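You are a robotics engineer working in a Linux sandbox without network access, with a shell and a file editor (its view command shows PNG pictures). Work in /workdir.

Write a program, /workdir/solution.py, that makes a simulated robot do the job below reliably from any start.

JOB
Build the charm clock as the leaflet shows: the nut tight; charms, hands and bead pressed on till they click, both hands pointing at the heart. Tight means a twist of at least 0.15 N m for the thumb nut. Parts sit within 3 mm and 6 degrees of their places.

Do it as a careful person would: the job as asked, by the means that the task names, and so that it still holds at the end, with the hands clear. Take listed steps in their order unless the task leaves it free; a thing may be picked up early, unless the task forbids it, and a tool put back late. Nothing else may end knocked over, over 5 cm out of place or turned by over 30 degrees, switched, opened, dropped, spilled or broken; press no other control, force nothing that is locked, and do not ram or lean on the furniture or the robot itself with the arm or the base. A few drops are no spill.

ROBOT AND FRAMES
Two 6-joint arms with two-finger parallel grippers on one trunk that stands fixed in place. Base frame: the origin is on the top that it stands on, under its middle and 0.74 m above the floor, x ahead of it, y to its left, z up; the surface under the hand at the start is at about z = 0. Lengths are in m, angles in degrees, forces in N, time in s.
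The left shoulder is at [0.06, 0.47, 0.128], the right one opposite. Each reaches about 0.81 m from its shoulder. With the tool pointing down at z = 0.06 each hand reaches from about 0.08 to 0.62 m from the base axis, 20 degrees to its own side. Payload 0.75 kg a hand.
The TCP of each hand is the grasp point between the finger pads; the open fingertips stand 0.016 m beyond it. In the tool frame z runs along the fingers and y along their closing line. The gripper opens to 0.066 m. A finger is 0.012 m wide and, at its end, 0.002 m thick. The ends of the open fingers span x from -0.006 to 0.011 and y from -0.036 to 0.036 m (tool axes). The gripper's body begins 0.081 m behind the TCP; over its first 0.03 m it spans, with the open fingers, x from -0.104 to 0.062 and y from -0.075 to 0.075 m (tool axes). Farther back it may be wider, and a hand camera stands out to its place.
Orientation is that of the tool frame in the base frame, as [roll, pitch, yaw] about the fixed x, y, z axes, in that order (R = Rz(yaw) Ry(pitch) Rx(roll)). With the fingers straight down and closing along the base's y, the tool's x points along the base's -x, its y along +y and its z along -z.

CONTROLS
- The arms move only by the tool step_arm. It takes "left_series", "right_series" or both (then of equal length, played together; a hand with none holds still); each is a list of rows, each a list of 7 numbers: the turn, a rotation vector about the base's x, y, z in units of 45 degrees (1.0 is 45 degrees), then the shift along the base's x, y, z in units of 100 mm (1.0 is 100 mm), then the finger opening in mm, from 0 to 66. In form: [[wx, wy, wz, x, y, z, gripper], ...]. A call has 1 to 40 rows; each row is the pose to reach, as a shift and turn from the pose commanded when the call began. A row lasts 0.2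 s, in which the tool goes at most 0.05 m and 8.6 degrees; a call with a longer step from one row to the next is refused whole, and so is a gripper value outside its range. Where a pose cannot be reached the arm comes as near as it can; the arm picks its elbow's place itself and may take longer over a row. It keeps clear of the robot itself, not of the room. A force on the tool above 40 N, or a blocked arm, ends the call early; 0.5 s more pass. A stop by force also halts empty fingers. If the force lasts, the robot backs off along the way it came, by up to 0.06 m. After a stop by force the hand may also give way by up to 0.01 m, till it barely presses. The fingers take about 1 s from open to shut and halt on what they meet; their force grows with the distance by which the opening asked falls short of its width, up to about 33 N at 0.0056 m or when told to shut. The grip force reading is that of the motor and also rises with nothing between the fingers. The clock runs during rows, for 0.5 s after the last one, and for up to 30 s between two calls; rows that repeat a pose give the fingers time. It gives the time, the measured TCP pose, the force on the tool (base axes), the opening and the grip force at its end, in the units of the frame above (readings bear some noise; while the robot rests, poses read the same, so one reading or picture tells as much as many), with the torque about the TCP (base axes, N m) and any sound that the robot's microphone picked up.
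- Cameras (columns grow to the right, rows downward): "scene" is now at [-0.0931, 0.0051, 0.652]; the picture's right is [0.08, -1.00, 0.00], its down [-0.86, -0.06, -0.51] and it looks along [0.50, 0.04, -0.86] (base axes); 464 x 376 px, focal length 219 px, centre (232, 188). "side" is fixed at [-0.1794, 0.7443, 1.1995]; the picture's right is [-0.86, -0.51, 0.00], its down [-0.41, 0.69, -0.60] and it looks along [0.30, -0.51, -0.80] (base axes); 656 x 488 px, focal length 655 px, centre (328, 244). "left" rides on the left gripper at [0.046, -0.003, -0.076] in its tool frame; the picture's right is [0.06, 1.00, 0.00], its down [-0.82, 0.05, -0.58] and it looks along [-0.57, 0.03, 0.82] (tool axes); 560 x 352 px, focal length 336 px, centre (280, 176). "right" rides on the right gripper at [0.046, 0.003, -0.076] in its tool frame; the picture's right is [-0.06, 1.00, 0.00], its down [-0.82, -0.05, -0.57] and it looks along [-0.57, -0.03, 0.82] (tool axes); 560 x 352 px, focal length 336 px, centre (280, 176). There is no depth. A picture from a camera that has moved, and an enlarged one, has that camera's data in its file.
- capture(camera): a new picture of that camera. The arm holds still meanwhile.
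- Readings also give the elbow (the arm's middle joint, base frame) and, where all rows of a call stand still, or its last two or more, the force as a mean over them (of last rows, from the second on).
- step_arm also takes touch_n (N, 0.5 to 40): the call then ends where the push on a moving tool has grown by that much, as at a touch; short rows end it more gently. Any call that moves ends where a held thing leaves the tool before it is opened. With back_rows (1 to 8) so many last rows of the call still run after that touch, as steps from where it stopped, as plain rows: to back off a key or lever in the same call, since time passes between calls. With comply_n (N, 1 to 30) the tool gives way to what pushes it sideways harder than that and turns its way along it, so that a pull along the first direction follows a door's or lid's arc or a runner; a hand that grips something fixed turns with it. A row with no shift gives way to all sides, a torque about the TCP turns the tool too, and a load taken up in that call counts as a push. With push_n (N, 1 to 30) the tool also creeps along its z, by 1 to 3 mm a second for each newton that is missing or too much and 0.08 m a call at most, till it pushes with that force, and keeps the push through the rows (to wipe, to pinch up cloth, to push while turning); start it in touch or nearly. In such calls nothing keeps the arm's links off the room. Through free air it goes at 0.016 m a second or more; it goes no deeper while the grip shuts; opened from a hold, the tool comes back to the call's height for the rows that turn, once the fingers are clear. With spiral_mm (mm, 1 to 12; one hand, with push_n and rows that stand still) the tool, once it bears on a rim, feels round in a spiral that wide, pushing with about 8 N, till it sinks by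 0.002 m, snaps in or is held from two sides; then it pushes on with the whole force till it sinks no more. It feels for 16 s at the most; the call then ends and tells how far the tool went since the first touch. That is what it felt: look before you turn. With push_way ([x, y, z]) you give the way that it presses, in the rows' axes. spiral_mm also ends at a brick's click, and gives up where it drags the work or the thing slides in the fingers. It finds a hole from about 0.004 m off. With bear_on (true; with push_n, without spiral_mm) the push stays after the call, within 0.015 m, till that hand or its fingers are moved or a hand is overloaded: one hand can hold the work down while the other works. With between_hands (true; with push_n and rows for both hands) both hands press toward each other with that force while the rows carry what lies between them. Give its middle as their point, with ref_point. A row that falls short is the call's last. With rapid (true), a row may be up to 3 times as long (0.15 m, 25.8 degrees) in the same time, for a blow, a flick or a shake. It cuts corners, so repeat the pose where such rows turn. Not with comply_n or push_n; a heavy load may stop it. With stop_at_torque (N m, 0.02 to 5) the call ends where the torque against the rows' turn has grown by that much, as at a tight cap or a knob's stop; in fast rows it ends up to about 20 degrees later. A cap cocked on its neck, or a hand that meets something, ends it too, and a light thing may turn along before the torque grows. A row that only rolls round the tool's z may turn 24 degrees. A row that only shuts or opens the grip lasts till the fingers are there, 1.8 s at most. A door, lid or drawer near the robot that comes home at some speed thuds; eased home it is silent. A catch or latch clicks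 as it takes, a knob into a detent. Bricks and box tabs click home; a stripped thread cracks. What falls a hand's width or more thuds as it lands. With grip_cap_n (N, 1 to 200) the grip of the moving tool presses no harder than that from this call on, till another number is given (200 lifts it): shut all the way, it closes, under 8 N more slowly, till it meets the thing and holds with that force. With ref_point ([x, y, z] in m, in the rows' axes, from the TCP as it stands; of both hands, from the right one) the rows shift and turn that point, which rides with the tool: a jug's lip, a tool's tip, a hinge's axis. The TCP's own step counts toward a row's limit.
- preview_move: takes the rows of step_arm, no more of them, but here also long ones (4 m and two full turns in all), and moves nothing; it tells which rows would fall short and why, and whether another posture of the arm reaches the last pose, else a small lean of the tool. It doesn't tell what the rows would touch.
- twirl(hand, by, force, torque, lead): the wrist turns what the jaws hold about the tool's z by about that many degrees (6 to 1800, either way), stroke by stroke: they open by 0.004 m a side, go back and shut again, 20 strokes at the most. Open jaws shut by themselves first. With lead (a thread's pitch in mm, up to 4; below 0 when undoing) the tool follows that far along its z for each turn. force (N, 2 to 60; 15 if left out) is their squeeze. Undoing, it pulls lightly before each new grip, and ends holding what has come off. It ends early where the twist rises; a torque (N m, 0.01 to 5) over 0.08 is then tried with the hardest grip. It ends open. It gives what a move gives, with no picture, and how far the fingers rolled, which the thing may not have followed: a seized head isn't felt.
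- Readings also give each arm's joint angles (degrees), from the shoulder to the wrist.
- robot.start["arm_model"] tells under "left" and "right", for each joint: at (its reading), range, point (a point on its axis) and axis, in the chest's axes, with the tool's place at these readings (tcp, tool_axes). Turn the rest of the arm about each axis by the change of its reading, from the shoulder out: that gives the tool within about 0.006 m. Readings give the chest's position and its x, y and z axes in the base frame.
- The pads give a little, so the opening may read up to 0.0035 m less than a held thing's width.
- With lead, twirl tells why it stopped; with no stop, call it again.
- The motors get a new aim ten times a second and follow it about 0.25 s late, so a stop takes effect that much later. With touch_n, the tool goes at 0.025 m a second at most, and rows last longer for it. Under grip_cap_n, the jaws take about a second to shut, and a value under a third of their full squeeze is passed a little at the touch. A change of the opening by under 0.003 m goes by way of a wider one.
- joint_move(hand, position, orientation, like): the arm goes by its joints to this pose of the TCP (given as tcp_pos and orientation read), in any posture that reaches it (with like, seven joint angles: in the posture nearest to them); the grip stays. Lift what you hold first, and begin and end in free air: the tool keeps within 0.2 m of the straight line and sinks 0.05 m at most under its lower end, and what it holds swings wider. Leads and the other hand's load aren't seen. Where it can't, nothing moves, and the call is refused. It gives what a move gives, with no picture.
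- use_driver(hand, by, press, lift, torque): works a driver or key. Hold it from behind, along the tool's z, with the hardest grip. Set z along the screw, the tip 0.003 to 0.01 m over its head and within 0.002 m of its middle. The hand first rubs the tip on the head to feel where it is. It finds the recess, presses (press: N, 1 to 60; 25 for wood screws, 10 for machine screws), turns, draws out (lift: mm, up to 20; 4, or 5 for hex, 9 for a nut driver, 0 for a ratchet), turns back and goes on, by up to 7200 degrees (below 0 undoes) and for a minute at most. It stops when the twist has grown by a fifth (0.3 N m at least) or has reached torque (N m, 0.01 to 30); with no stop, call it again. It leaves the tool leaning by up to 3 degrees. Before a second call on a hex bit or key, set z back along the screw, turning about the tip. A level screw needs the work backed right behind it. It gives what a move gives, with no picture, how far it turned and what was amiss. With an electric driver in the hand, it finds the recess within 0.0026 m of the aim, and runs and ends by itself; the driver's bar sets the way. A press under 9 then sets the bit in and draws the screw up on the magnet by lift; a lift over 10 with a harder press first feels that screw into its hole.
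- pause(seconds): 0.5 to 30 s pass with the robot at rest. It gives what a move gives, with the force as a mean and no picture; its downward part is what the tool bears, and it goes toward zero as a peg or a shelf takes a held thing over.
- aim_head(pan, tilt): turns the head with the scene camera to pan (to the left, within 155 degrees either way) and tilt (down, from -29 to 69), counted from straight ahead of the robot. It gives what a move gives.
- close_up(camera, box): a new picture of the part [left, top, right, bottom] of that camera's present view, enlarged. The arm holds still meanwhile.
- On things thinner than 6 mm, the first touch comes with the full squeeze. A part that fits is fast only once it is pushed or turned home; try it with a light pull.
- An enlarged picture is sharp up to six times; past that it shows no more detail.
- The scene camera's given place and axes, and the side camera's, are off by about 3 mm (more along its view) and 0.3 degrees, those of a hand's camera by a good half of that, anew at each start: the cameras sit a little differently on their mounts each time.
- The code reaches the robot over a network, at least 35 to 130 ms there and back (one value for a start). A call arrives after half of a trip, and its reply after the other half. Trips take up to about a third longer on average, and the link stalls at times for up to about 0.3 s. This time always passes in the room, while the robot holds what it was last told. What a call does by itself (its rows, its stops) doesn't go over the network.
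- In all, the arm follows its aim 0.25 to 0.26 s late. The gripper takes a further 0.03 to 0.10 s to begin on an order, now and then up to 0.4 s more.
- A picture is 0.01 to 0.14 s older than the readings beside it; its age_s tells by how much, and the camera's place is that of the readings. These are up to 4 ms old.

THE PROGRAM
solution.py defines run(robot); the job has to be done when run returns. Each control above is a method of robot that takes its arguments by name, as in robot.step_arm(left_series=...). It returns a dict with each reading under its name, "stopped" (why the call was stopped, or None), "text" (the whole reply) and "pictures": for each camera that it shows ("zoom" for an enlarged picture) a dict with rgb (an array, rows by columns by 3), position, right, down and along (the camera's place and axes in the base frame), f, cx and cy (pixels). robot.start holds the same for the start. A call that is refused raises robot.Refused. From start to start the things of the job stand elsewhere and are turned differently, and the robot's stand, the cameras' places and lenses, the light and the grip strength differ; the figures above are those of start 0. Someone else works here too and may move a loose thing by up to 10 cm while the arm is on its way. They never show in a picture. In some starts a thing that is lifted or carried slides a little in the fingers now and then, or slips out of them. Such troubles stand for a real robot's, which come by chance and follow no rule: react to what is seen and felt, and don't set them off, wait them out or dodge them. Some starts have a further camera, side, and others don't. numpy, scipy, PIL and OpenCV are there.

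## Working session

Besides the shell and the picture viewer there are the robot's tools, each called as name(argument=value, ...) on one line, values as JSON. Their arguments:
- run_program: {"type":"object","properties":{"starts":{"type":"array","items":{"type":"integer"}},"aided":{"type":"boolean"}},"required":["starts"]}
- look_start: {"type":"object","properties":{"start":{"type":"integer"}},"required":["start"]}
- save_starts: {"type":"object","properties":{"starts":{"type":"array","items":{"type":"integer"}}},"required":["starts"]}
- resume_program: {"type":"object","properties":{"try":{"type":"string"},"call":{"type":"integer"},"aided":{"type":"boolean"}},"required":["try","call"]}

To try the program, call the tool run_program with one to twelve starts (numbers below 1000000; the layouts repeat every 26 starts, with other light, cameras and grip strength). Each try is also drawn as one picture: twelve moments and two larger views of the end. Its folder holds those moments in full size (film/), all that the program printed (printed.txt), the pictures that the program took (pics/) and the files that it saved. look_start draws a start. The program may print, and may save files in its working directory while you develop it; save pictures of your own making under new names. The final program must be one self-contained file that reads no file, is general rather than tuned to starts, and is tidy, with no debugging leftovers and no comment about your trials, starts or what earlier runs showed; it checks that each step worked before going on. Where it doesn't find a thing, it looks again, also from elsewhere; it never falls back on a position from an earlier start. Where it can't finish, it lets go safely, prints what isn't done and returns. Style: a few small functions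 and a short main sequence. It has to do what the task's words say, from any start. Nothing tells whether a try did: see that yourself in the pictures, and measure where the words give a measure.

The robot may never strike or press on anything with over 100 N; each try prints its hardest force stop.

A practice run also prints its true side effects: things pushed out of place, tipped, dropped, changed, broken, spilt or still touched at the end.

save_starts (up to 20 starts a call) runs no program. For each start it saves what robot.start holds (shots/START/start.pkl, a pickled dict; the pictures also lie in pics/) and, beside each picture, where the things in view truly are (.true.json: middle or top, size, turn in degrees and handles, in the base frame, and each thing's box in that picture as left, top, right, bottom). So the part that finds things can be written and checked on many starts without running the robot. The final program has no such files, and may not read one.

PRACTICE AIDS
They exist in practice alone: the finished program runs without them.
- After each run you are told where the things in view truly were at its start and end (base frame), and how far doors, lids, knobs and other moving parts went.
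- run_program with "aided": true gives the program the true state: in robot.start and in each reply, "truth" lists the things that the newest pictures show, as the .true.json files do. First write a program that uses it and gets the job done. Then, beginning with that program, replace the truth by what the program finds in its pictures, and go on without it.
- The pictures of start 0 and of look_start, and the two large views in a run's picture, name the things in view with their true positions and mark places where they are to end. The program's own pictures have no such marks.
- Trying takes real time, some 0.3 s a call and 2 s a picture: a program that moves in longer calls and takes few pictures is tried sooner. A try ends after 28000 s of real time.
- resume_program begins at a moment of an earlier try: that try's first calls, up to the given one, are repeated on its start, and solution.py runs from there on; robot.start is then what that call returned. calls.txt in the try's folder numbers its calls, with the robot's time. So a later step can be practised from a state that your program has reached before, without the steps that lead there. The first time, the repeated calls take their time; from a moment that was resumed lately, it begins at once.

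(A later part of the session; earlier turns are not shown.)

run_program(starts=[1071,1072,1073,1074,1075,1076,1077,1078,1079,1080,1081,1082])

```text
start 1071: the program ran to its end; ended at 677 s after 758 calls; force stops 0; side effects: none; picture: runs/069_start1071/film.png
truly, at the start (base frame, m): clock case middle [0.339, -0.013, 0.037], turned -91.0 degrees; clock dial middle [0.291, 0.347, 0.017], turned 84.0 degrees; thumb nut middle [0.177, 0.126, 0.005], turned -35.0 degrees; flower charm middle [0.27, -0.159, 0.006], turned -154.0 degrees; star charm middle [0.113, -0.16, 0.006], turned 12.0 degrees; flower charm middle [0.209, -0.247, 0.006], turned -119.0 degrees; heart charm middle [0.174, -0.427, 0.006], turned -174.0 degrees; flower charm middle [0.362, -0.192, 0.006], turned -136.0 degrees; flower charm middle [0.279, -0.262, 0.006], turned -65.0 degrees; star charm middle [0.331, -0.35, 0.006], turned -29.0 degrees; flower charm middle [0.276, -0.382, 0.006], turned 45.0 degrees; flower charm middle [0.436, -0.2, 0.006], turned 99.0 degrees; star charm middle [0.432, -0.259, 0.006], turned 168.0 degrees; flower charm middle [0.389, -0.338, 0.006], turned 51.0 degrees; flower charm middle [0.326, -0.46, 0.006], turned 131.0 degrees; hour hand middle [0.225, 0.252, 0.005], turned -30.0 degrees
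truly, at the end (base frame, m): clock case middle [0.333, -0.024, 0.037], turned -86.0 degrees; clock dial middle [0.332, -0.023, 0.032], turned -87.0 degrees; thumb nut middle [0.333, -0.024, 0.044], turned -21.0 degrees; flower charm middle [0.398, -0.057, 0.036], turned -159.0 degrees; star charm middle [0.338, -0.098, 0.036], turned -15.0 degrees; flower charm middle [0.27, -0.065, 0.036], turned -86.0 degrees; heart charm middle [0.406, -0.019, 0.036], turned -86.0 degrees; flower charm middle [0.292, 0.038, 0.036], turned -86.0 degrees; flower charm middle [0.267, 0.01, 0.036], turned -15.0 degrees; star charm middle [0.33, 0.05, 0.036], turned -14.0 degrees; flower charm middle [0.395, 0.018, 0.036], turned 58.0 degrees; flower charm middle [0.298, -0.089, 0.036], turned 129.0 degrees; star charm middle [0.257, -0.028, 0.036], turned -159.0 degrees; flower charm middle [0.366, 0.043, 0.036], turned 58.0 degrees; flower charm middle [0.372, -0.086, 0.036], turned -158.0 degrees; hour hand middle [0.352, -0.023, 0.055], turned -87.0 degrees
The clock is built.

start 1072: the program ran to its end; ended at 667 s after 744 calls; force stops 0; side effects: none; picture: runs/069_start1072/film.png
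truly, at the start (base frame, m): clock case middle [0.343, -0.015, 0.037], turned -95.0 degrees; clock dial middle [0.435, 0.365, 0.02], turned 63.0 degrees; thumb nut middle [0.489, 0.101, 0.005], turned 152.0 degrees; flower charm middle [0.213, -0.274, 0.006], turned -39.0 degrees; star charm middle [0.124, -0.175, 0.006], turned -39.0 degrees; flower charm middle [0.152, -0.278, 0.006], turned 111.0 degrees; heart charm middle [0.188, -0.484, 0.006], turned -64.0 degrees; flower charm middle [0.267, -0.217, 0.006], turned 169.0 degrees; flower charm middle [0.36, -0.218, 0.006], turned 36.0 degrees; star charm middle [0.288, -0.283, 0.006], turned 24.0 degrees; flower charm middle [0.221, -0.412, 0.006], turned -148.0 degrees; flower charm middle [0.455, -0.229, 0.006], turned 112.0 degrees; star charm middle [0.35, -0.304, 0.006], turned -180.0 degrees; flower charm middle [0.339, -0.389, 0.006], turned -95.0 degrees; flower charm middle [0.404, -0.368, 0.006], turned -61.0 degrees; hour hand middle [0.194, 0.191, 0.005], turned 31.0 degrees
truly, at the end (base frame, m): clock case middle [0.336, -0.027, 0.037], turned -88.0 degrees; clock dial middle [0.335, -0.027, 0.032], turned -88.0 degrees; thumb nut middle [0.336, -0.027, 0.044], turned 132.0 degrees; flower charm middle [0.271, 0.008, 0.036], turned -16.0 degrees; star charm middle [0.333, 0.046, 0.036], turned -89.0 degrees; flower charm middle [0.296, 0.037, 0.036], turned 128.0 degrees; heart charm middle [0.409, -0.024, 0.036], turned -87.0 degrees; flower charm middle [0.397, 0.012, 0.036], turned -160.0 degrees; flower charm middle [0.301, -0.091, 0.036], turned 55.0 degrees; star charm middle [0.262, -0.028, 0.036], turned 56.0 degrees; flower charm middle [0.273, -0.067, 0.036], turned -88.0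 degrees; flower charm middle [0.4, -0.061, 0.036], turned 127.0 degrees; star charm middle [0.337, -0.101, 0.036], turned -160.0 degrees; flower charm middle [0.37, 0.038, 0.036], turned -87.0 degrees; flower charm middle [0.376, -0.09, 0.036], turned -16.0 degrees; hour hand middle [0.355, -0.026, 0.055], turned -87.0 degrees
pink flower at 11: the pink flower at 11 popped off again
The clock is built.

start 1073: the program ran to its end; ended at 778 s after 885 calls; force stops 0; side effects: none; picture: runs/069_start1073/film.png
truly, at the start (base frame, m): clock case middle [0.272, 0.102, 0.037], turned 120.0 degrees; clock dial middle [0.376, 0.402, 0.016], turned -70.0 degrees; thumb nut middle [0.458, 0.007, 0.005], turned 42.0 degrees; flower charm middle [0.191, -0.081, 0.006], turned 64.0 degrees; star charm middle [0.208, -0.249, 0.006], turned 72.0 degrees; flower charm middle [0.271, -0.162, 0.006], turned 163.0 degrees; heart charm middle [0.308, -0.391, 0.006], turned -135.0 degrees; flower charm middle [0.331, -0.101, 0.006], turned -64.0 degrees; flower charm middle [0.368, -0.158, 0.006], turned 1.0 degrees; star charm middle [0.345, -0.252, 0.006], turned 40.0 degrees; flower charm middle [0.367, -0.35, 0.006], turned 70.0 degrees; flower charm middle [0.416, -0.07, 0.006], turned 120.0 degrees; star charm middle [0.465, -0.18, 0.006], turned 176.0 degrees; flower charm middle [0.413, -0.161, 0.006], turned -177.0 degrees; flower charm middle [0.317, -0.302, 0.006], turned -88.0 degrees; hour hand middle [0.184, 0.32, 0.005], turned -13.0 degrees
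truly, at the end (base frame, m): clock case middle [0.263, 0.115, 0.037], turned 133.0 degrees; clock dial middle [0.263, 0.115, 0.032], turned 133.0 degrees; thumb nut middle [0.263, 0.115, 0.044], turned 34.0 degrees; flower charm middle [0.191, 0.099, 0.036], turned 59.0 degrees; star charm middle [0.314, 0.062, 0.036], turned 61.0 degrees; flower charm middle [0.24, 0.044, 0.036], turned -155.0 degrees; heart charm middle [0.209, 0.065, 0.036], turned 134.0 degrees; flower charm middle [0.285, 0.186, 0.036], turned -12.0 degrees; flower charm middle [0.335, 0.132, 0.036], turned 62.0 degrees; star charm middle [0.213, 0.17, 0.036], turned 62.0 degrees; flower charm middle [0.191, 0.137, 0.036], turned 133.0 degrees; flower charm middle [0.246, 0.188, 0.036], turned 61.0 degrees; star charm middle [0.317, 0.164, 0.036], turned -84.0 degrees; flower charm middle [0.278, 0.043, 0.036], turned -155.0 degrees; flower charm middle [0.334, 0.093, 0.036], turned -84.0 degrees; hour hand middle [0.249, 0.102, 0.055], turned 132.0 degrees
heart at 12: the heart is not where it was
blue flower at 1: the blue flower at 1 popped off again
blue flower at 1: the blue flower at 1 popped off again
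hour hand: the hour hand popped off again
The clock is built.

start 1074: the program ran to its end; ended at 970 s after 1074 calls; force stops 0; side effects: none; picture: runs/069_start1074/film.png
truly, at the start (base frame, m): clock case middle [0.437, 0.002, 0.037], turned 5.0 degrees; clock dial middle [0.218, 0.298, 0.013], turned 74.0 degrees; thumb nut middle [0.199, 0.062, 0.005], turned -160.0 degrees; flower charm middle [0.245, -0.024, 0.006], turned 64.0 degrees; star charm middle [0.202, -0.201, 0.006], turned -127.0 degrees; flower charm middle [0.286, -0.367, 0.006], turned -139.0 degrees; heart charm middle [0.19, -0.425, 0.006], turned -133.0 degrees; flower charm middle [0.279, -0.155, 0.006], turned 90.0 degrees; flower charm middle [0.368, -0.148, 0.006], turned -13.0 degrees; star charm middle [0.292, -0.272, 0.006], turned 24.0 degrees; flower charm middle [0.386, -0.387, 0.006], turned -96.0 degrees; flower charm middle [0.31, -0.206, 0.006], turned -109.0 degrees; star charm middle [0.504, -0.171, 0.006], turned 151.0 degrees; flower charm middle [0.416, -0.281, 0.006], turned -164.0 degrees; flower charm middle [0.351, -0.264, 0.006], turned 0.0 degrees; minute hand middle [0.317, 0.228, 0.004], turned -10.0 degrees
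truly, at the end (base frame, m): clock case middle [0.422, -0.024, 0.037], turned 23.0 degrees; clock dial middle [0.422, -0.024, 0.032], turned 23.0 degrees; thumb nut middle [0.422, -0.024, 0.044], turned 168.0 degrees; flower charm middle [0.43, 0.05, 0.036], turned 96.0 degrees; star charm middle [0.353, -0.055, 0.036], turned -121.0 degrees; flower charm middle [0.481, -0.069, 0.036], turned -121.0 degrees; heart charm middle [0.393, 0.044, 0.036], turned 23.0 degrees; flower charm middle [0.465, 0.035, 0.036], turned 166.0 degrees; flower charm middle [0.349, -0.015, 0.036], turned 24.0 degrees; star charm middle [0.452, -0.092, 0.036], turned 23.0 degrees; flower charm middle [0.363, 0.019, 0.036], turned -47.0 degrees; flower charm middle [0.495, -0.034, 0.036], turned -120.0 degrees; star charm middle [0.488, 0.005, 0.036], turned 168.0 degrees; flower charm middle [0.413, -0.099, 0.036], turned -121.0 degrees; flower charm middle [0.378, -0.083, 0.036], turned 23.0 degrees; hour hand middle [0.415, -0.007, 0.055], turned 23.0 degrees
star at 9: the star is not where it was
blue flower at 4: the blue flower at 4 popped off again
blue flower at 4: the blue flower at 4 did not click
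hour hand: the hour hand is not where it was
hour hand: the hour hand slipped out
hour hand: the hour hand has turned between the fingers
The clock is built.

start 1075: the program ran to its end; ended at 582 s after 665 calls; force stops 0; side effects: none; picture: runs/069_start1075/film.png
truly, at the start (base frame, m): clock case middle [0.342, -0.05, 0.037], turned -93.0 degrees; clock dial middle [0.378, 0.291, 0.014], turned 19.0 degrees; thumb nut middle [0.512, 0.085, 0.005], turned -152.0 degrees; flower charm middle [0.164, -0.123, 0.006], turned 92.0 degrees; star charm middle [0.223, -0.195, 0.006], turned -120.0 degrees; flower charm middle [0.146, -0.236, 0.006], turned -169.0 degrees; heart charm middle [0.199, -0.442, 0.006], turned -4.0 degrees; flower charm middle [0.406, -0.224, 0.006], turned -56.0 degrees; flower charm middle [0.334, -0.22, 0.006], turned -29.0 degrees; star charm middle [0.321, -0.323, 0.006], turned 121.0 degrees; flower charm middle [0.394, -0.369, 0.006], turned 85.0 degrees; flower charm middle [0.484, -0.196, 0.006], turned 146.0 degrees; star charm middle [0.508, -0.285, 0.006], turned 131.0 degrees; flower charm middle [0.417, -0.292, 0.006], turned -61.0 degrees; flower charm middle [0.477, -0.384, 0.006], turned 145.0 degrees; hour hand middle [0.222, 0.161, 0.005], turned -23.0 degrees
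truly, at the end (base frame, m): clock case middle [0.336, -0.057, 0.037], turned -81.0 degrees; clock dial middle [0.336, -0.056, 0.032], turned -81.0 degrees; thumb nut middle [0.336, -0.057, 0.044], turned 176.0 degrees; flower charm middle [0.406, -0.082, 0.036], turned 62.0 degrees; star charm middle [0.262, -0.068, 0.036], turned -153.0 degrees; flower charm middle [0.393, -0.01, 0.036], turned -153.0 degrees; heart charm middle [0.41, -0.045, 0.036], turned -81.0 degrees; flower charm middle [0.291, 0.001, 0.036], turned -9.0 degrees; flower charm middle [0.311, -0.125, 0.036], turned -9.0 degrees; star charm middle [0.347, -0.128, 0.036], turned 135.0 degrees; flower charm middle [0.382, -0.113, 0.036], turned 135.0 degrees; flower charm middle [0.362, 0.014, 0.036], turned 135.0 degrees; star charm middle [0.324, 0.018, 0.036], turned 135.0 degrees; flower charm middle [0.268, -0.03, 0.036], turned -9.0 degrees; flower charm middle [0.278, -0.103, 0.036], turned -153.0 degrees; hour hand middle [0.355, -0.054, 0.055], turned -82.0 degrees
The clock is built.

start 1076: the program ran to its end; ended at 708 s after 704 calls; force stops 0; side effects: none; picture: runs/069_start1076/film.png
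truly, at the start (base frame, m): clock case middle [0.236, -0.007, 0.037], turned -16.0 degrees; clock dial middle [0.499, 0.275, 0.021], turned 55.0 degrees; thumb nut middle [0.407, 0.289, 0.005], turned -147.0 degrees; flower charm middle [0.303, -0.219, 0.006], turned 92.0 degrees; star charm middle [0.222, -0.263, 0.006], turned -75.0 degrees; flower charm middle [0.147, -0.327, 0.006], turned -118.0 degrees; heart charm middle [0.24, -0.346, 0.006], turned 77.0 degrees; flower charm middle [0.423, -0.108, 0.006], turned -76.0 degrees; flower charm middle [0.362, -0.196, 0.006], turned 142.0 degrees; star charm middle [0.381, -0.306, 0.006], turned 15.0 degrees; flower charm middle [0.345, -0.378, 0.006], turned 112.0 degrees; flower charm middle [0.52, -0.083, 0.006], turned 13.0 degrees; star charm middle [0.492, -0.213, 0.006], turned -109.0 degrees; flower charm middle [0.418, -0.244, 0.006], turned 102.0 degrees; flower charm middle [0.323, -0.285, 0.006], turned 80.0 degrees; hour hand middle [0.179, 0.176, 0.005], turned -23.0 degrees
truly, at the end (base frame, m): clock case middle [0.229, 0.003, 0.037], turned -16.0 degrees; clock dial middle [0.229, 0.004, 0.032], turned -15.0 degrees; thumb nut middle [0.229, 0.003, 0.044], turned 143.0 degrees; flower charm middle [0.281, -0.048, 0.036], turned 128.0 degrees; star charm middle [0.158, 0.022, 0.036], turned -88.0 degrees; flower charm middle [0.158, -0.016, 0.036], turned -87.0 degrees; heart charm middle [0.249, 0.075, 0.036], turned -16.0 degrees; flower charm middle [0.211, 0.075, 0.036], turned -15.0 degrees; flower charm middle [0.176, -0.048, 0.036], turned -159.0 degrees; star charm middle [0.211, -0.066, 0.036], turned 57.0 degrees; flower charm middle [0.248, -0.067, 0.036], turned 129.0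 degrees; flower charm middle [0.178, 0.057, 0.036], turned 56.0 degrees; star charm middle [0.301, -0.017, 0.036], turned -88.0 degrees; flower charm middle [0.281, 0.057, 0.036], turned 128.0 degrees; flower charm middle [0.3, 0.024, 0.036], turned 129.0 degrees; hour hand middle [0.234, 0.022, 0.055], turned -15.0 degrees
blue flower at 4: the blue flower is not where it was
The clock is built.

start 1077: the program ran to its end; ended at 655 s after 734 calls; force stops 0; side effects: none; picture: runs/069_start1077/film.png
truly, at the start (base frame, m): clock case middle [0.335, -0.003, 0.037], turned -100.0 degrees; clock dial middle [0.244, 0.305, 0.014], turned -24.0 degrees; flower charm middle [0.15, -0.087, 0.006], turned 84.0 degrees; flower charm middle [0.163, -0.228, 0.006], turned 158.0 degrees; heart charm middle [0.209, -0.456, 0.006], turned -171.0 degrees; flower charm middle [0.312, -0.154, 0.006], turned -89.0 degrees; flower charm middle [0.214, -0.162, 0.006], turned -8.0 degrees; star charm middle [0.346, -0.342, 0.006], turned -111.0 degrees; flower charm middle [0.403, -0.471, 0.006], turned 149.0 degrees; flower charm middle [0.466, -0.248, 0.006], turned 74.0 degrees; star charm middle [0.566, -0.262, 0.006], turned 57.0 degrees; flower charm middle [0.406, -0.301, 0.006], turned -134.0 degrees; flower charm middle [0.45, -0.383, 0.006], turned 37.0 degrees; hour hand middle [0.214, 0.158, 0.005], turned 24.0 degrees; centre bead middle [0.357, -0.182, 0.006], turned 6.0 degrees; leaflet middle [0.659, 0.011, 0.133], turned -92.0 degrees
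truly, at the end (base frame, m): clock case middle [0.331, 0.003, 0.037], turned -103.0 degrees; clock dial middle [0.331, 0.004, 0.032], turned -104.0 degrees; thumb nut middle [0.331, 0.003, 0.044], turned -109.0 degrees; flower charm middle [0.277, 0.056, 0.036], turned 112.0 degrees; star charm middle [0.312, -0.068, 0.036], turned -175.0 degrees; flower charm middle [0.309, 0.075, 0.036], turned -175.0 degrees; heart charm middle [0.403, -0.014, 0.036], turned -103.0 degrees; flower charm middle [0.351, -0.068, 0.036], turned -103.0 degrees; flower charm middle [0.382, 0.058, 0.036], turned 41.0 degrees; star charm middle [0.26, 0.02, 0.036], turned -31.0 degrees; flower charm middle [0.401, 0.024, 0.036], turned -176.0 degrees; flower charm middle [0.279, -0.049, 0.036], turned 114.0 degrees; star charm middle [0.348, 0.077, 0.036], turned 111.0 degrees; flower charm middle [0.384, -0.048, 0.036], turned -103.0 degrees; flower charm middle [0.259, -0.016, 0.036], turned 113.0 degrees; hour hand middle [0.349, -0.002, 0.055], turned -104.0 degrees
blue flower at 4: the blue flower at 4 popped off again
The clock is built.

start 1078: the program ran to its end; ended at 658 s after 725 calls; force stops 0; side effects: none; picture: runs/069_start1078/film.png
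truly, at the start (base frame, m): clock case middle [0.326, 0.03, 0.037], turned -85.0 degrees; clock dial middle [0.184, 0.283, 0.021], turned -3.0 degrees; thumb nut middle [0.409, 0.191, 0.005], turned -55.0 degrees; flower charm middle [0.112, 0.007, 0.006], turned 110.0 degrees; star charm middle [0.151, -0.209, 0.006], turned -102.0 degrees; flower charm middle [0.034, -0.227, 0.006], turned -73.0 degrees; heart charm middle [0.268, -0.346, 0.006], turned -29.0 degrees; flower charm middle [0.306, -0.128, 0.006], turned 87.0 degrees; flower charm middle [0.383, -0.216, 0.006], turned -39.0 degrees; star charm middle [0.254, -0.29, 0.006], turned -73.0 degrees; flower charm middle [0.175, -0.361, 0.006], turned 76.0 degrees; flower charm middle [0.3, -0.199, 0.006], turned 100.0 degrees; star charm middle [0.429, -0.133, 0.006], turned -141.0 degrees; flower charm middle [0.384, -0.287, 0.006], turned 53.0 degrees; flower charm middle [0.288, -0.455, 0.006], turned -86.0 degrees; centre bead middle [0.345, -0.17, 0.006], turned -119.0 degrees
truly, at the end (base frame, m): clock case middle [0.316, 0.036, 0.037], turned -78.0 degrees; clock dial middle [0.316, 0.037, 0.032], turned -79.0 degrees; thumb nut middle [0.316, 0.036, 0.044], turned -88.0 degrees; flower charm middle [0.385, 0.013, 0.036], turned 137.0 degrees; star charm middle [0.244, 0.022, 0.036], turned -79.0 degrees; flower charm middle [0.268, 0.092, 0.036], turned -80.0 degrees; heart charm middle [0.389, 0.051, 0.036], turned -80.0 degrees; flower charm middle [0.365, -0.018, 0.036], turned 64.0 degrees; flower charm middle [0.293, -0.033, 0.036], turned -8.0 degrees; star charm middle [0.33, -0.037, 0.036], turned -80.0 degrees; flower charm middle [0.371, 0.086, 0.036], turned 136.0 degrees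; flower charm middle [0.246, 0.062, 0.036], turned 137.0 degrees; star charm middle [0.301, 0.109, 0.036], turned -152.0 degrees; flower charm middle [0.34, 0.108, 0.036], turned 136.0 degrees; flower charm middle [0.261, -0.011, 0.036], turned -7.0 degrees; hour hand middle [0.335, 0.04, 0.055], turned -80.0 degrees
heart at 12: the heart is not where it was
blue flower at 10: the blue flower is not where it was
The clock is built.

start 1079: the program ran to its end; ended at 638 s after 739 calls; force stops 0; side effects: none; picture: runs/069_start1079/film.png
truly, at the start (base frame, m): clock case middle [0.228, 0.03, 0.037], turned 88.0 degrees; clock dial middle [0.225, 0.335, 0.016], turned 1.0 degrees; thumb nut middle [0.051, 0.29, 0.005], turned 136.0 degrees; flower charm middle [0.118, -0.217, 0.006], turned -78.0 degrees; star charm middle [0.153, -0.159, 0.006], turned 146.0 degrees; flower charm middle [0.208, -0.27, 0.006], turned -89.0 degrees; heart charm middle [0.238, -0.385, 0.006], turned -119.0 degrees; flower charm middle [0.254, -0.135, 0.006], turned -40.0 degrees; flower charm middle [0.269, -0.211, 0.006], turned -53.0 degrees; star charm middle [0.264, -0.285, 0.006], turned -3.0 degrees; flower charm middle [0.349, -0.332, 0.006], turned 164.0 degrees; flower charm middle [0.378, -0.073, 0.006], turned -138.0 degrees; star charm middle [0.327, -0.183, 0.006], turned -178.0 degrees; flower charm middle [0.404, -0.252, 0.006], turned -146.0 degrees; flower charm middle [0.18, -0.406, 0.006], turned -173.0 degrees; hour hand middle [0.221, 0.209, 0.005], turned -35.0 degrees
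truly, at the end (base frame, m): clock case middle [0.222, 0.044, 0.037], turned 93.0 degrees; clock dial middle [0.222, 0.044, 0.032], turned 93.0 degrees; thumb nut middle [0.222, 0.044, 0.044], turned 151.0 degrees; flower charm middle [0.189, -0.022, 0.036], turned -51.0 degrees; star charm middle [0.218, 0.119, 0.036], turned 164.0 degrees; flower charm middle [0.183, 0.106, 0.036], turned -52.0 degrees; heart charm middle [0.148, 0.041, 0.036], turned 93.0 degrees; flower charm middle [0.285, 0.083, 0.036], turned -52.0 degrees; flower charm middle [0.289, 0.01, 0.036], turned -51.0 degrees; star charm middle [0.298, 0.048, 0.036], turned 21.0 degrees; flower charm middle [0.262, -0.019, 0.036], turned -124.0 degrees; flower charm middle [0.156, 0.078, 0.036], turned -123.0 degrees; star charm middle [0.225, -0.031, 0.036], turned -123.0 degrees; flower charm middle [0.256, 0.109, 0.036], turned -123.0 degrees; flower charm middle [0.16, 0.005, 0.036], turned 93.0 degrees; hour hand middle [0.203, 0.043, 0.055], turned 92.0 degrees
dial: the dial is not where it was
blue flower at 7: the blue flower at 7 popped off again
The clock is built.

start 1080: the program ran to its end; ended at 582 s after 642 calls; force stops 0; side effects: none; picture: runs/069_start1080/film.png
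truly, at the start (base frame, m): clock case middle [0.256, 0.006, 0.037], turned -98.0 degrees; clock dial middle [0.127, 0.287, 0.014], turned -176.0 degrees; thumb nut middle [0.403, 0.014, 0.005], turned 147.0 degrees; flower charm middle [0.159, -0.194, 0.006], turned 98.0 degrees; star charm middle [0.053, -0.126, 0.006], turned 137.0 degrees; flower charm middle [0.22, -0.326, 0.006], turned 161.0 degrees; heart charm middle [0.154, -0.299, 0.006], turned 116.0 degrees; flower charm middle [0.12, -0.137, 0.006], turned -87.0 degrees; flower charm middle [0.225, -0.246, 0.006], turned -53.0 degrees; star charm middle [0.167, -0.247, 0.006], turned -1.0 degrees; flower charm middle [0.287, -0.441, 0.006], turned -134.0 degrees; flower charm middle [0.333, -0.171, 0.006], turned 77.0 degrees; star charm middle [0.305, -0.229, 0.006], turned 92.0 degrees; flower charm middle [0.327, -0.285, 0.006], turned -83.0 degrees; flower charm middle [0.442, -0.349, 0.006], turned 57.0 degrees; hour hand middle [0.1, 0.146, 0.005], turned -35.0 degrees
truly, at the end (base frame, m): clock case middle [0.247, 0.004, 0.037], turned -92.0 degrees; clock dial middle [0.246, 0.004, 0.032], turned -92.0 degrees; thumb nut middle [0.247, 0.004, 0.044], turned 125.0 degrees; flower charm middle [0.183, 0.044, 0.036], turned 124.0 degrees; star charm middle [0.172, 0.008, 0.036], turned 123.0 degrees; flower charm middle [0.18, -0.031, 0.036], turned -164.0 degrees; heart charm middle [0.321, 0.002, 0.036], turned -91.0 degrees; flower charm middle [0.281, -0.062, 0.036], turned -92.0 degrees; flower charm middle [0.31, -0.035, 0.036], turned -20.0 degrees; star charm middle [0.251, 0.078, 0.036], turned -20.0 degrees; flower charm middle [0.312, 0.038, 0.036], turned -91.0 degrees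; flower charm middle [0.207, -0.058, 0.036], turned 123.0 degrees; star charm middle [0.243, -0.068, 0.036], turned 125.0 degrees; flower charm middle [0.287, 0.067, 0.036], turned -20.0 degrees; flower charm middle [0.211, 0.07, 0.036], turned 124.0 degrees; hour hand middle [0.266, 0.003, 0.055], turned -93.0 degrees
The clock is built.

start 1081: the program ran to its end; ended at 608 s after 695 calls; force stops 0; side effects: none; picture: runs/069_start1081/film.png
truly, at the start (base frame, m): clock case middle [0.336, -0.042, 0.037], turned -94.0 degrees; clock dial middle [0.204, 0.269, 0.013], turned 28.0 degrees; thumb nut middle [0.473, 0.129, 0.005], turned -68.0 degrees; flower charm middle [0.285, -0.234, 0.006], turned 114.0 degrees; star charm middle [0.205, -0.259, 0.006], turned 53.0 degrees; flower charm middle [0.337, -0.333, 0.006], turned -155.0 degrees; heart charm middle [0.308, -0.45, 0.006], turned -137.0 degrees; flower charm middle [0.414, -0.22, 0.006], turned -104.0 degrees; flower charm middle [0.355, -0.26, 0.006], turned -33.0 degrees; star charm middle [0.229, -0.2, 0.006], turned -6.0 degrees; flower charm middle [0.417, -0.489, 0.006], turned -7.0 degrees; flower charm middle [0.484, -0.078, 0.006], turned 74.0 degrees; star charm middle [0.416, -0.273, 0.006], turned 140.0 degrees; flower charm middle [0.476, -0.417, 0.006], turned -178.0 degrees; flower charm middle [0.462, -0.343, 0.006], turned -92.0 degrees; hour hand middle [0.154, 0.115, 0.005], turned 39.0 degrees
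truly, at the end (base frame, m): clock case middle [0.329, -0.057, 0.037], turned -93.0 degrees; clock dial middle [0.328, -0.057, 0.032], turned -92.0 degrees; thumb nut middle [0.329, -0.057, 0.044], turned -104.0 degrees; flower charm middle [0.39, -0.096, 0.036], turned 124.0 degrees; star charm middle [0.326, -0.13, 0.036], turned 52.0 degrees; flower charm middle [0.294, 0.008, 0.036], turned -92.0 degrees; heart charm middle [0.402, -0.06, 0.036], turned -92.0 degrees; flower charm middle [0.362, -0.123, 0.036], turned -92.0 degrees; flower charm middle [0.289, -0.12, 0.036], turned -20.0 degrees; star charm middle [0.332, 0.016, 0.036], turned -21.0 degrees; flower charm middle [0.263, -0.091, 0.036], turned 52.0 degrees; flower charm middle [0.368, 0.006, 0.036], turned 52.0 degrees; star charm middle [0.253, -0.054, 0.036], turned -165.0 degrees; flower charm middle [0.266, -0.018, 0.036], turned -93.0 degrees; flower charm middle [0.394, -0.023, 0.036], turned -20.0 degrees; hour hand middle [0.348, -0.058, 0.055], turned -93.0 degrees
blue flower at 10: the blue flower at 10 popped off again
The clock is built.

start 1082: the program ran to its end; ended at 629 s after 699 calls; force stops 0; side effects: none; picture: runs/069_start1082/film.png
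truly, at the start (base frame, m): clock case middle [0.308, -0.083, 0.037], turned -95.0 degrees; clock dial middle [0.222, 0.274, 0.014], turned 82.0 degrees; thumb nut middle [0.139, -0.026, 0.005], turned 23.0 degrees; flower charm middle [0.155, -0.256, 0.006], turned -3.0 degrees; star charm middle [0.11, -0.186, 0.006], turned -168.0 degrees; flower charm middle [0.219, -0.387, 0.006], turned -4.0 degrees; heart charm middle [0.037, -0.32, 0.006], turned -76.0 degrees; flower charm middle [0.301, -0.25, 0.006], turned 121.0 degrees; flower charm middle [0.319, -0.318, 0.006], turned -104.0 degrees; star charm middle [0.312, -0.395, 0.006], turned 37.0 degrees; flower charm middle [0.41, -0.445, 0.006], turned -71.0 degrees; flower charm middle [0.362, -0.26, 0.006], turned 98.0 degrees; star charm middle [0.416, -0.266, 0.006], turned 165.0 degrees; flower charm middle [0.404, -0.354, 0.006], turned 67.0 degrees; flower charm middle [0.389, -0.526, 0.006], turned -144.0 degrees; hour hand middle [0.12, 0.074, 0.005], turned 3.0 degrees
truly, at the end (base frame, m): clock case middle [0.3, -0.095, 0.037], turned -98.0 degrees; clock dial middle [0.3, -0.094, 0.032], turned -98.0 degrees; thumb nut middle [0.3, -0.095, 0.044], turned -3.0 degrees; flower charm middle [0.359, -0.141, 0.036], turned -28.0 degrees; star charm middle [0.226, -0.084, 0.036], turned -171.0 degrees; flower charm middle [0.232, -0.121, 0.036], turned 46.0 degrees; heart charm middle [0.373, -0.105, 0.036], turned -99.0 degrees; flower charm middle [0.273, -0.025, 0.036], turned 118.0 degrees; flower charm middle [0.346, -0.037, 0.036], turned -99.0 degrees; star charm middle [0.312, -0.02, 0.036], turned 45.0 degrees; flower charm middle [0.328, -0.164, 0.036], turned -26.0 degrees;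 flower charm middle [0.254, -0.152, 0.036], turned 117.0 degrees; star charm middle [0.288, -0.168, 0.036], turned -170.0 degrees; flower charm middle [0.242, -0.048, 0.036], turned 117.0 degrees; flower charm middle [0.369, -0.068, 0.036], turned -99.0 degrees; hour hand middle [0.319, -0.098, 0.055], turned -99.0 degrees
pink flower at 11: the pink flower at 11 popped off again
The clock is built.
```

```bash
cd /workdir && cp solution.py solution_069.py && rm -rf src_bak069 && cp -r src src_bak069 && cat dev/last.py && cat dev/measure.py && python3 dev/last.py 069 && timeout 500 python3 dev/measure.py 069
```

```text
import sys,glob,re,cv2,numpy as np
ims=[]
for d in sorted(glob.glob(f'/workdir/runs/{sys.argv[1]}_*')):
    f=max(glob.glob(d+'/pics/*zoom.png'),key=lambda f:int(re.match(r'\d+',f.split('/')[-1]).group()))
    im=cv2.imread(f); h,w=im.shape[:2]; im=im[int(h*.1):int(h*.92),int(w*.12):int(w*.88)]; im=cv2.resize(im,(460,400),interpolation=cv2.INTER_AREA)
    cv2.putText(im,d.split('start')[-1],(3,16),0,0.6,(255,0,255),2); ims.append(im)
ims+=[0*ims[0]]*(-len(ims)%3)
cv2.imwrite('/workdir/m.png',np.vstack([np.hstack(ims[i:i+3]) for i in range(0,len(ims),3)]))
import sys,glob,re,json,cv2,numpy as np
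sys.path.insert(0,'/workdir/dev')
from clock import *
def load(f):
    d=json.load(open(f[:-4]+'.json')); d['rgb']=cv2.imread(f)[...,::-1].copy()
    return View({k:(np.array(v) if isinstance(v,list) else v) for k,v in d.items()})
ims=[]
for d in sorted(glob.glob(f'/workdir/runs/{sys.argv[1]}_*')):
    f=max(glob.glob(d+'/pics/*zoom.png'),key=lambda f:int(re.match(r'\d+',f.split('/')[-1]).group()))
    v=load(f)
    fitted=[s.at(inv(STEPS[0].place)@st.place) for st in STEPS[2:14] for s in MODELS[st.kind]]
    c=v.on_level((v.size-1)/2,0.032)
    T,share=find_dial(v,level(c[0],c[1],0.024),fitted)
    C=level(*T[:3,3],yaw_of(T))@inv(STEPS[0].place)
    seat=C@STEPS[-1].place
    S=slide(v,MODELS['bead'],seat,0.006)[0]; S,sh=fit(v,MODELS['bead'],S,0.002,[0.0003,0.0003,0.01,0.1,0.1,0.01],seat)
    A=np.arange(-20,20.1,0.25); R=np.arange(38,58,1.0)
    P=np.array([[[*polar(r,a),60.5] for a in A] for r in R])*MM
    rgb=sample(v.rgb,v.project(carry(C,P))); hsv=cv2.cvtColor(rgb,cv2.COLOR_RGB2HSV)
    m=(hsv[...,0]>14)&(hsv[...,0]<36)&(hsv[...,1]>0.5)&(hsv[...,2]>0.6)
    yaw=(m*A).sum()/m.sum()
    print(f'{d[-9:]} dial {share:.2f} | minute yaw {yaw:5.1f} (cover {m.mean():.2f}) | bead dz {gap(S,seat)[0][2]*1000:4.1f} mm ({sh:.2f})')
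    im=cv2.resize(cv2.imread(f),None,fx=2,fy=2,interpolation=cv2.INTER_CUBIC)
    for a in (-6,0,6):
        p=(v.project(carry(C,np.array([[*polar(r,a),60.5] for r in (55,75)])*MM))*2+0.5).round().astype(int)
        cv2.line(im,tuple(p[0]),tuple(p[1]),(0,160,0) if a else (255,0,0),1,cv2.LINE_AA)
    q=(v.project(carry(C,np.array([38,0,60])*MM))*2).astype(int)
    im=cv2.getRectSubPix(im,(420,420),(float(q[0]),float(q[1]))); im=cv2.resize(im,(330,330),interpolation=cv2.INTER_AREA)
    cv2.putText(im,d.split('start')[-1],(3,16),0,0.6,(255,0,255),2); ims.append(im)
ims+=[0*ims[0]]*(-len(ims)%4)
cv2.imwrite('/workdir/m2.png',np.vstack([np.hstack(ims[i:i+4]) for i in range(0,len(ims),4)]))
start1071 dial 0.97 | minute yaw  -0.3 (cover 0.24) | bead dz  1.6 mm (0.96)
start1072 dial 0.95 | minute yaw  -0.6 (cover 0.22) | bead dz  0.7 mm (0.99)
start1073 dial 0.97 | minute yaw   0.9 (cover 0.22) | bead dz  1.2 mm (1.00)
start1074 dial 0.98 | minute yaw   0.5 (cover 0.25) | bead dz  1.1 mm (1.00)
start1075 dial 0.96 | minute yaw  -1.5 (cover 0.23) | bead dz  0.6 mm (0.98)
start1076 dial 0.96 | minute yaw  -1.3 (cover 0.24) | bead dz  0.9 mm (0.99)
start1077 dial 0.96 | minute yaw  -2.4 (cover 0.24) | bead dz  0.3 mm (0.98)
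start1078 dial 0.96 | minute yaw  -1.3 (cover 0.23) | bead dz  0.8 mm (1.00)
start1079 dial 0.94 | minute yaw   1.1 (cover 0.23) | bead dz  0.1 mm (1.00)
start1080 dial 0.95 | minute yaw  -0.7 (cover 0.22) | bead dz  0.7 mm (1.00)
start1081 dial 0.96 | minute yaw  -0.7 (cover 0.23) | bead dz  1.5 mm (0.98)
start1082 dial 0.95 | minute yaw  -0.8 (cover 0.22) | bead dz  1.1 mm (1.00)
```

View /workdir/m.png

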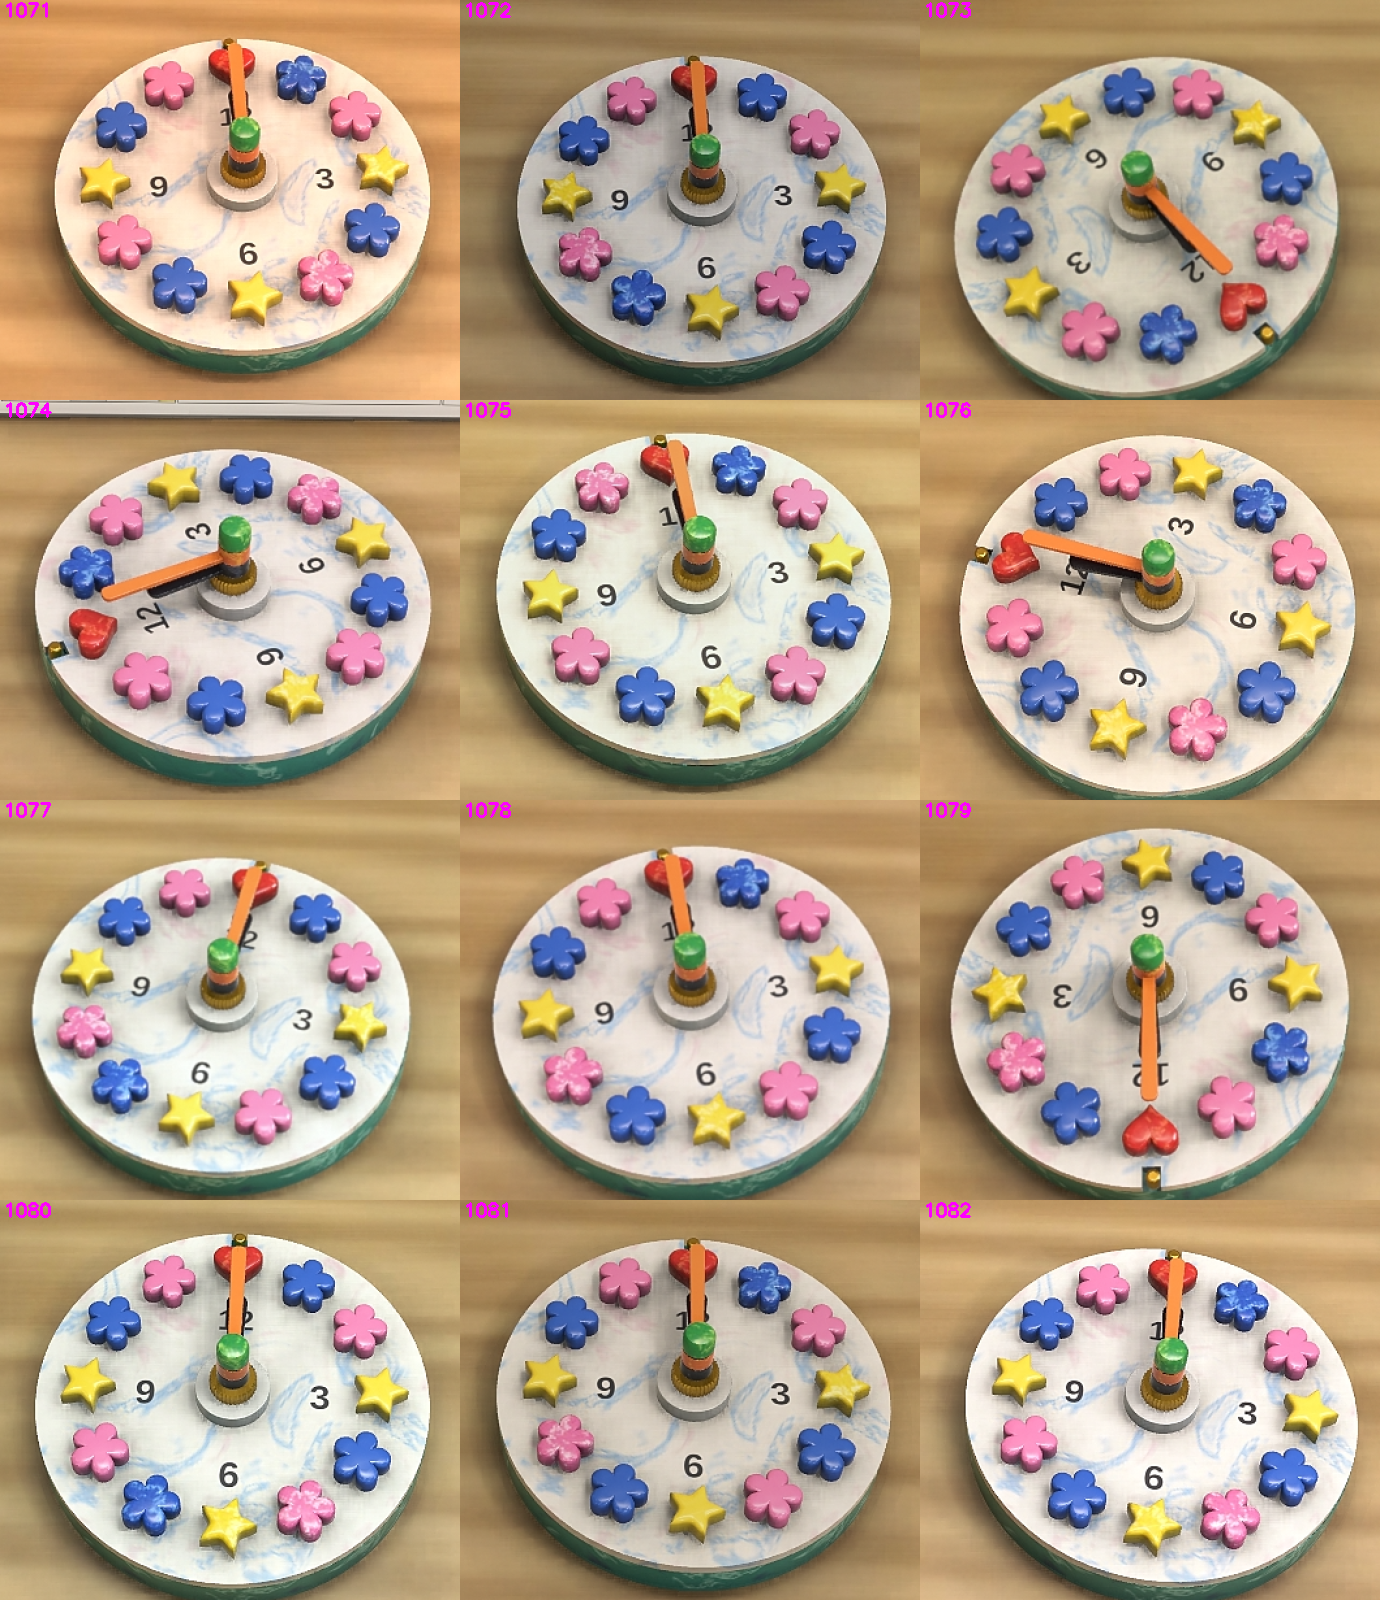

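```bash
cd /workdir && sed -n '/^def steer_dial/,$p' src/h_steps.py
```

```text
def steer_dial(bench, arm, seat, height, within):
    """Corrects the dial until it hangs that high over its seat, or bears on the spindle."""
    arm.unload()
    for _ in range(4):
        watch_dial(bench, arm)
        shift, turned = gap(seat, arm.tool @ arm.held)
        if arm.push > 10 or norm(shift[:2]) < within and norm(turned) < 0.8 and -shift[2] < height + 4 * MM:
            return
        arm.settle(arm.holding_at(seat, height), within=0.7 * MM, above=2 * MM, slant=0.5)


def pin_shows(bench, dial):
    """Whether the dial lies level, with the case's pin in its notch."""
    pin, *beside = (carry(dial, np.c_[polar(np.arange(93, 98) * MM, a), np.full(5, 7 * MM)]) for a in (0, 6, -6))
    view = bench.head.look(pin[2], 0.1)
    return tilt_of(dial) < 1.4 and min(contrast(view, "brass", pin, side).mean() for side in beside) > 0.2


def lower_dial(bench, arm, place):
    """Threads the dial on the spindle and lowers it; while it rests on the pin, it is lifted and turned anew."""
    seat = bench.clock @ place
    bench.travel(arm, arm.holding_at(seat, 0.075))
    steer_dial(bench, arm, seat, 0.057, 3 * MM)
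    steer_dial(bench, arm, seat, 0.056, 1.0 * MM)
    for _ in range(3):
        steer_dial(bench, arm, seat, 0.014, 1.5 * MM)
        lower(arm, seat, 10)
        if above_seat(bench, arm, place) > 15 * MM:
            arm.feel_in()
        if above_seat(bench, arm, place) > 15 * MM:
            raise Trouble("the dial did not go down the spindle")
        watch_dial(bench, arm)
        if above_seat(bench, arm, place) < 3 * MM:
            return


def seat_dial(bench, step):
    bench.loose = {"dial": [bench.find_big("dial", 0.004)]}
    seat = bench.clock @ step.place
    if bench.dial_origin is None:
        bench.dial_origin = bench.loose["dial"][0]
    arm = fetch(bench, "dial", step.place)
    lower_dial(bench, arm, step.place)
    arm.unload()
    nearest = bench.nearest_arm(seat)
    if nearest.distance(seat) > 0.56:
        toward = (nearest.shoulder - seat[:3, 3]) * [1, 1, 0] / nearest.distance(seat)
        arm.move(nudged(arm.tool, toward * min(nearest.distance(seat) - 0.55, 0.04)), step=0.008)
    arm.let_go()
    bench.park()
    dial = bench.find_big("dial", 0.024)
    bench.clock = level(*dial[:2, 3], 0, yaw_of(dial))
    if not pin_shows(bench, dial):
        raise Trouble("the notch missed the pin")


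def start_nut(bench, step):
    tumbled, arm = "nut" in bench.tumbled, fetch(bench, "nut", step.place)
    place = step.place @ level(0, 0, 0, arm.load.spin)
    line_up(bench, arm, place)
    lower(arm, bench.clock @ place, 7)
    if above_seat(bench, arm, place) > 7 * MM:
        arm.feel_in()
    if above_seat(bench, arm, place) > 14 * MM:
        raise Trouble("the nut did not go down the spindle")
    if tumbled and above_seat(bench, arm, place) < 1.5 * MM:
        arm.held, arm.load.part = arm.held @ NUT_OVER, arm.load.part @ NUT_OVER
        raise Trouble("the nut met no thread and has to be turned over")
    arm.let_go()
    bench.nut_started = True


def round_nut(bench, arm):
    """Sets the open fingers round the nut, on its axis and clear of the dial's boss, with the wrist wound back."""
    low, high = 42.5 * MM, max(51.5 - bench.strokes, 47) * MM
    arm.twirl(arm.roll(arm.tool) - 162)
    for attempt in range(8):
        bench.see_clock(arm, arm.look(), 0.01)
        goal = pose(pointing(arm.azimuth(arm.tool) + 162), carry(bench.clock, (high + 15.6 * MM) * UP)) @ level(-MM, 0)
        shift, turned = gap(goal, arm.tool)
        if norm(shift[:2]) < (2 + attempt / 5) * MM and 0 < shift[2] < high - low and norm(turned[:2]) < 1.5:
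            return
        arm.settle(nudged(goal, -2 * MM * UP), within=1.5 * MM, above=2 * MM, below=high - low - 2 * MM, slant=1.0)
    raise Trouble("the fingers did not get round the nut")


def bear_down(arm):
    """Presses the clock to the table, so that it does not turn along. Tells how far the command sank."""
    for depth in (6, 9, 12, 15):
        arm.move(nudged(arm.tool, -(6 if depth == 6 else 3) * MM * UP))
        if arm.push > 9:
            break
    return depth * MM


def on_nut(arm):
    return 0.018 < arm.width < 0.026


def stroke(arm, seated):
    """Turns the gripped nut as far as the wrist goes or the nut lets it, and opens. Tells the twist that it took."""
    depth, twist = bear_down(arm), 0.0
    if not seated and not arm.twirl(324, stop_at_torque=0.1) and on_nut(arm):
        depth, seated = bear_down(arm), True
    for _ in range(5):
        if seated and on_nut(arm) and twist < 0.32 and arm.roll(arm.tool) > -166:
            arm.twirl(5)
            twist = max(twist, arm.twist * on_nut(arm))
    arm.move(nudged(arm.tool, 6 * MM * UP))
    arm.move(nudged(arm.tool, (depth - 3 * MM) * UP), opening=0.046)
    return twist


def fasten_nut(bench, step):
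    """Runs the nut down its thread until the twist is well over 0.15 N m: 0.24 in one stroke, or 0.19 in two."""
    if not bench.nut_started:
        start_nut(bench, step)
    arm = min(bench.arms, key=lambda arm: max(arm.distance(bench.clock), 0.53) + 0.001 * (arm.tool[2, 3] > 0.2))
    bench.use(arm)
    above = nudged(bench.clock @ pose(pointing(0)), 0.095 * UP)
    bench.travel(arm, pose(pointing(arm.azimuth(above) + arm.roll(arm.tool)), above[:3, 3]), opening=0.046)
    twists = [0.0]
    for _ in range(12):
        round_nut(bench, arm)
        arm.grip(0)
        bench.strokes += 1
        if not on_nut(arm):
            raise Trouble("the nut is not between the fingers")
        twists.append(stroke(arm, seated=max(twists) > 0.14))
        if twists[-1] >= 0.24 or sum(twist >= 0.19 for twist in twists) == 2:
            return arm.rise(0.04)
    raise Trouble("the nut did not get tight")


def twist_off(arm, plan, T, way):
    """Grips the part that has clicked on at T, and twists it that way round and rocks it until it comes loose."""
    T, clicks = get_around(arm, plan, T), arm.link.clicks
    arm.grip(0)
    for twist, rock in ((9, 0), (9, 0), (9, 0), (0, 6), (0, -12), (0, 12), (-9, -6), (-9, 0)):
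        arm.move(nudged(T, 2 * MM * UP, twist * way * UP + rock * arm.tool[:3, 0]) @ inv(T) @ arm.tool)
        if arm.link.clicks < clicks:
            arm.load = plan
            arm.held = arm.taken = inv(plan.grip)
            return


def see_aim(bench, arm, kind, place, aim):
    """The pose of a part that was let go at about that aim from its place, and by how much it is seen to be turned."""
    model, view = MODELS[kind], arm.look()
    view.blockers += [(solid, bench.clock @ place @ level(0, 0, 0, aim)) for solid in model]
    bench.see_clock(arm, view, 0.008)
    view, seat = arm.look(), bench.clock @ place
    T, _ = best_of(slide(view, model, seat @ level(0, 0, 0, aim + a), 0.001) for a in range(-20, 21, 4))
    T, share = fit(view, model, T, 0.002, [0.001, 0.001, 0.0002, 0.1, 0.1, 5])
    return T, wrap(yaw_of(inv(seat) @ T), LOOKS[kind][3]) * (share > 0.6)


def look_past(arm):
    """What the hand camera sees round the held part."""
    view = arm.look()
    view.blockers += [(solid, arm.tool @ arm.held) for solid in MODELS[arm.load.kind]]
    return view


def try_pull(bench, arm, place):
    """Pulls lightly at a part that is down on its seat, since a click may go unheard. Tells whether it is fast.

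    It is, if the clock comes along, level or tipping over its far rim. A click or a pop now is the part's own.
    """
    if norm(gap(arm.tool @ arm.held, bench.clock @ place)[0]) > 15 * MM:
        return False
    model, clicks = bench.clock_model(), bench.link.clicks
    arm.unload()
    resting, before = match_clock(look_past(arm), model, bench.clock, 0.012)[0], arm.tool
    for _ in range(3):
        if gap(arm.tool, before)[0][2] < 7 * MM:
            arm.rise(0.013)
    view, shift, seat = look_past(arm), gap(arm.tool, before)[0], resting @ place
    tipping = np.cross(gap(seat, resting)[0], UP) / 0.074 * np.degrees(shift[2] / 0.174)
    poses = [resting, *(nudged(seat, shift, share * tipping) @ inv(place) for share in (0, 0.5, 1))]
    stayed, *came = (fit(view, model, T, 0.002, [0.002, 0.002, 0.001, 0.5, 0.5, 0.5])[1] for T in poses)
    fast = max(came) > max(stayed, 0.5) if bench.link.clicks == clicks else bench.link.clicks > clicks
    others = min(clicks, len(bench.pressed))
    bench.link.clicks = others + int(fast)
    if fast:
        lower(arm, seat, 5)
    return bench.link.clicks > others


def press_home(bench, arm, place):
    """Sets the held part on its peg and presses until it has clicked, feeling for the hole if need be.

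    A miss may pivot the round bead between the pads without that showing, so it gets one try to a grip.
    """
    for width in (3,) if arm.load.kind == "bead" else (3, 4, 5):
        if not bench.clicked():
            try_pull(bench, arm, place)
        if not bench.clicked():
            arm.unload()
            line_up(bench, arm, place)
        if not bench.clicked():
            lower(arm, bench.clock @ place, 7)
        if not bench.clicked():
            arm.feel_in(width)
        if not bench.clicked():
            lower(arm, bench.clock @ place, 14)
    if not bench.clicked():
        try_pull(bench, arm, place)


def take_up_again(bench, step):
    """Grips a part that is in doubt where it sits; from then on it counts as not clicked on. Gives the arm."""
    bench.doubted.remove(step)
    bench.done.remove(step)
    bench.loose[step.kind] = [bench.clock @ step.place]
    try:
        return fetch(bench, step.kind, step.place)
    finally:
        bench.link.clicks = len(bench.pressed)


def press_fit(bench, step):
    """Presses a charm, a hand or the bead on until it clicks. Three times at most it is taken off for sitting askew."""
    arm = take_up_again(bench, step) if step in bench.done else fetch(bench, step.kind, step.place)
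    plan, place = arm.load, step.place @ level(0, 0, 0, arm.load.spin)
    press_home(bench, arm, place)
    if not bench.clicked():
        raise Trouble(f"the {step.name} did not click")
    if arm.push < 7:
        arm.move(nudged(arm.tool, -3.5 * MM * UP))
    aim = yaw_of(inv(bench.clock @ place) @ arm.tool @ arm.held)
    spare = room(carry(arm.tool, gripper_points(arm.width)), bench.obstacles(), bench.leaflet)
    arm.let_go(np.clip(2 * spare - 6 * MM, 7 * MM, 14 * MM))
    if not bench.clicked():
        raise Trouble(f"the {step.name} popped off again")
    T, off = see_aim(bench, arm, step.kind, place, aim) if step.kind != "bead" else (None, 0)
    bench.askew[step] = bench.askew[step] + 1 if abs(off) > 4.2 else 0
    if 0 < bench.askew[step] <= 3:
        twist_off(arm, plan, T, -np.sign(off))
        raise Trouble(f"the {step.name} was {off:.0f} degrees askew")
```

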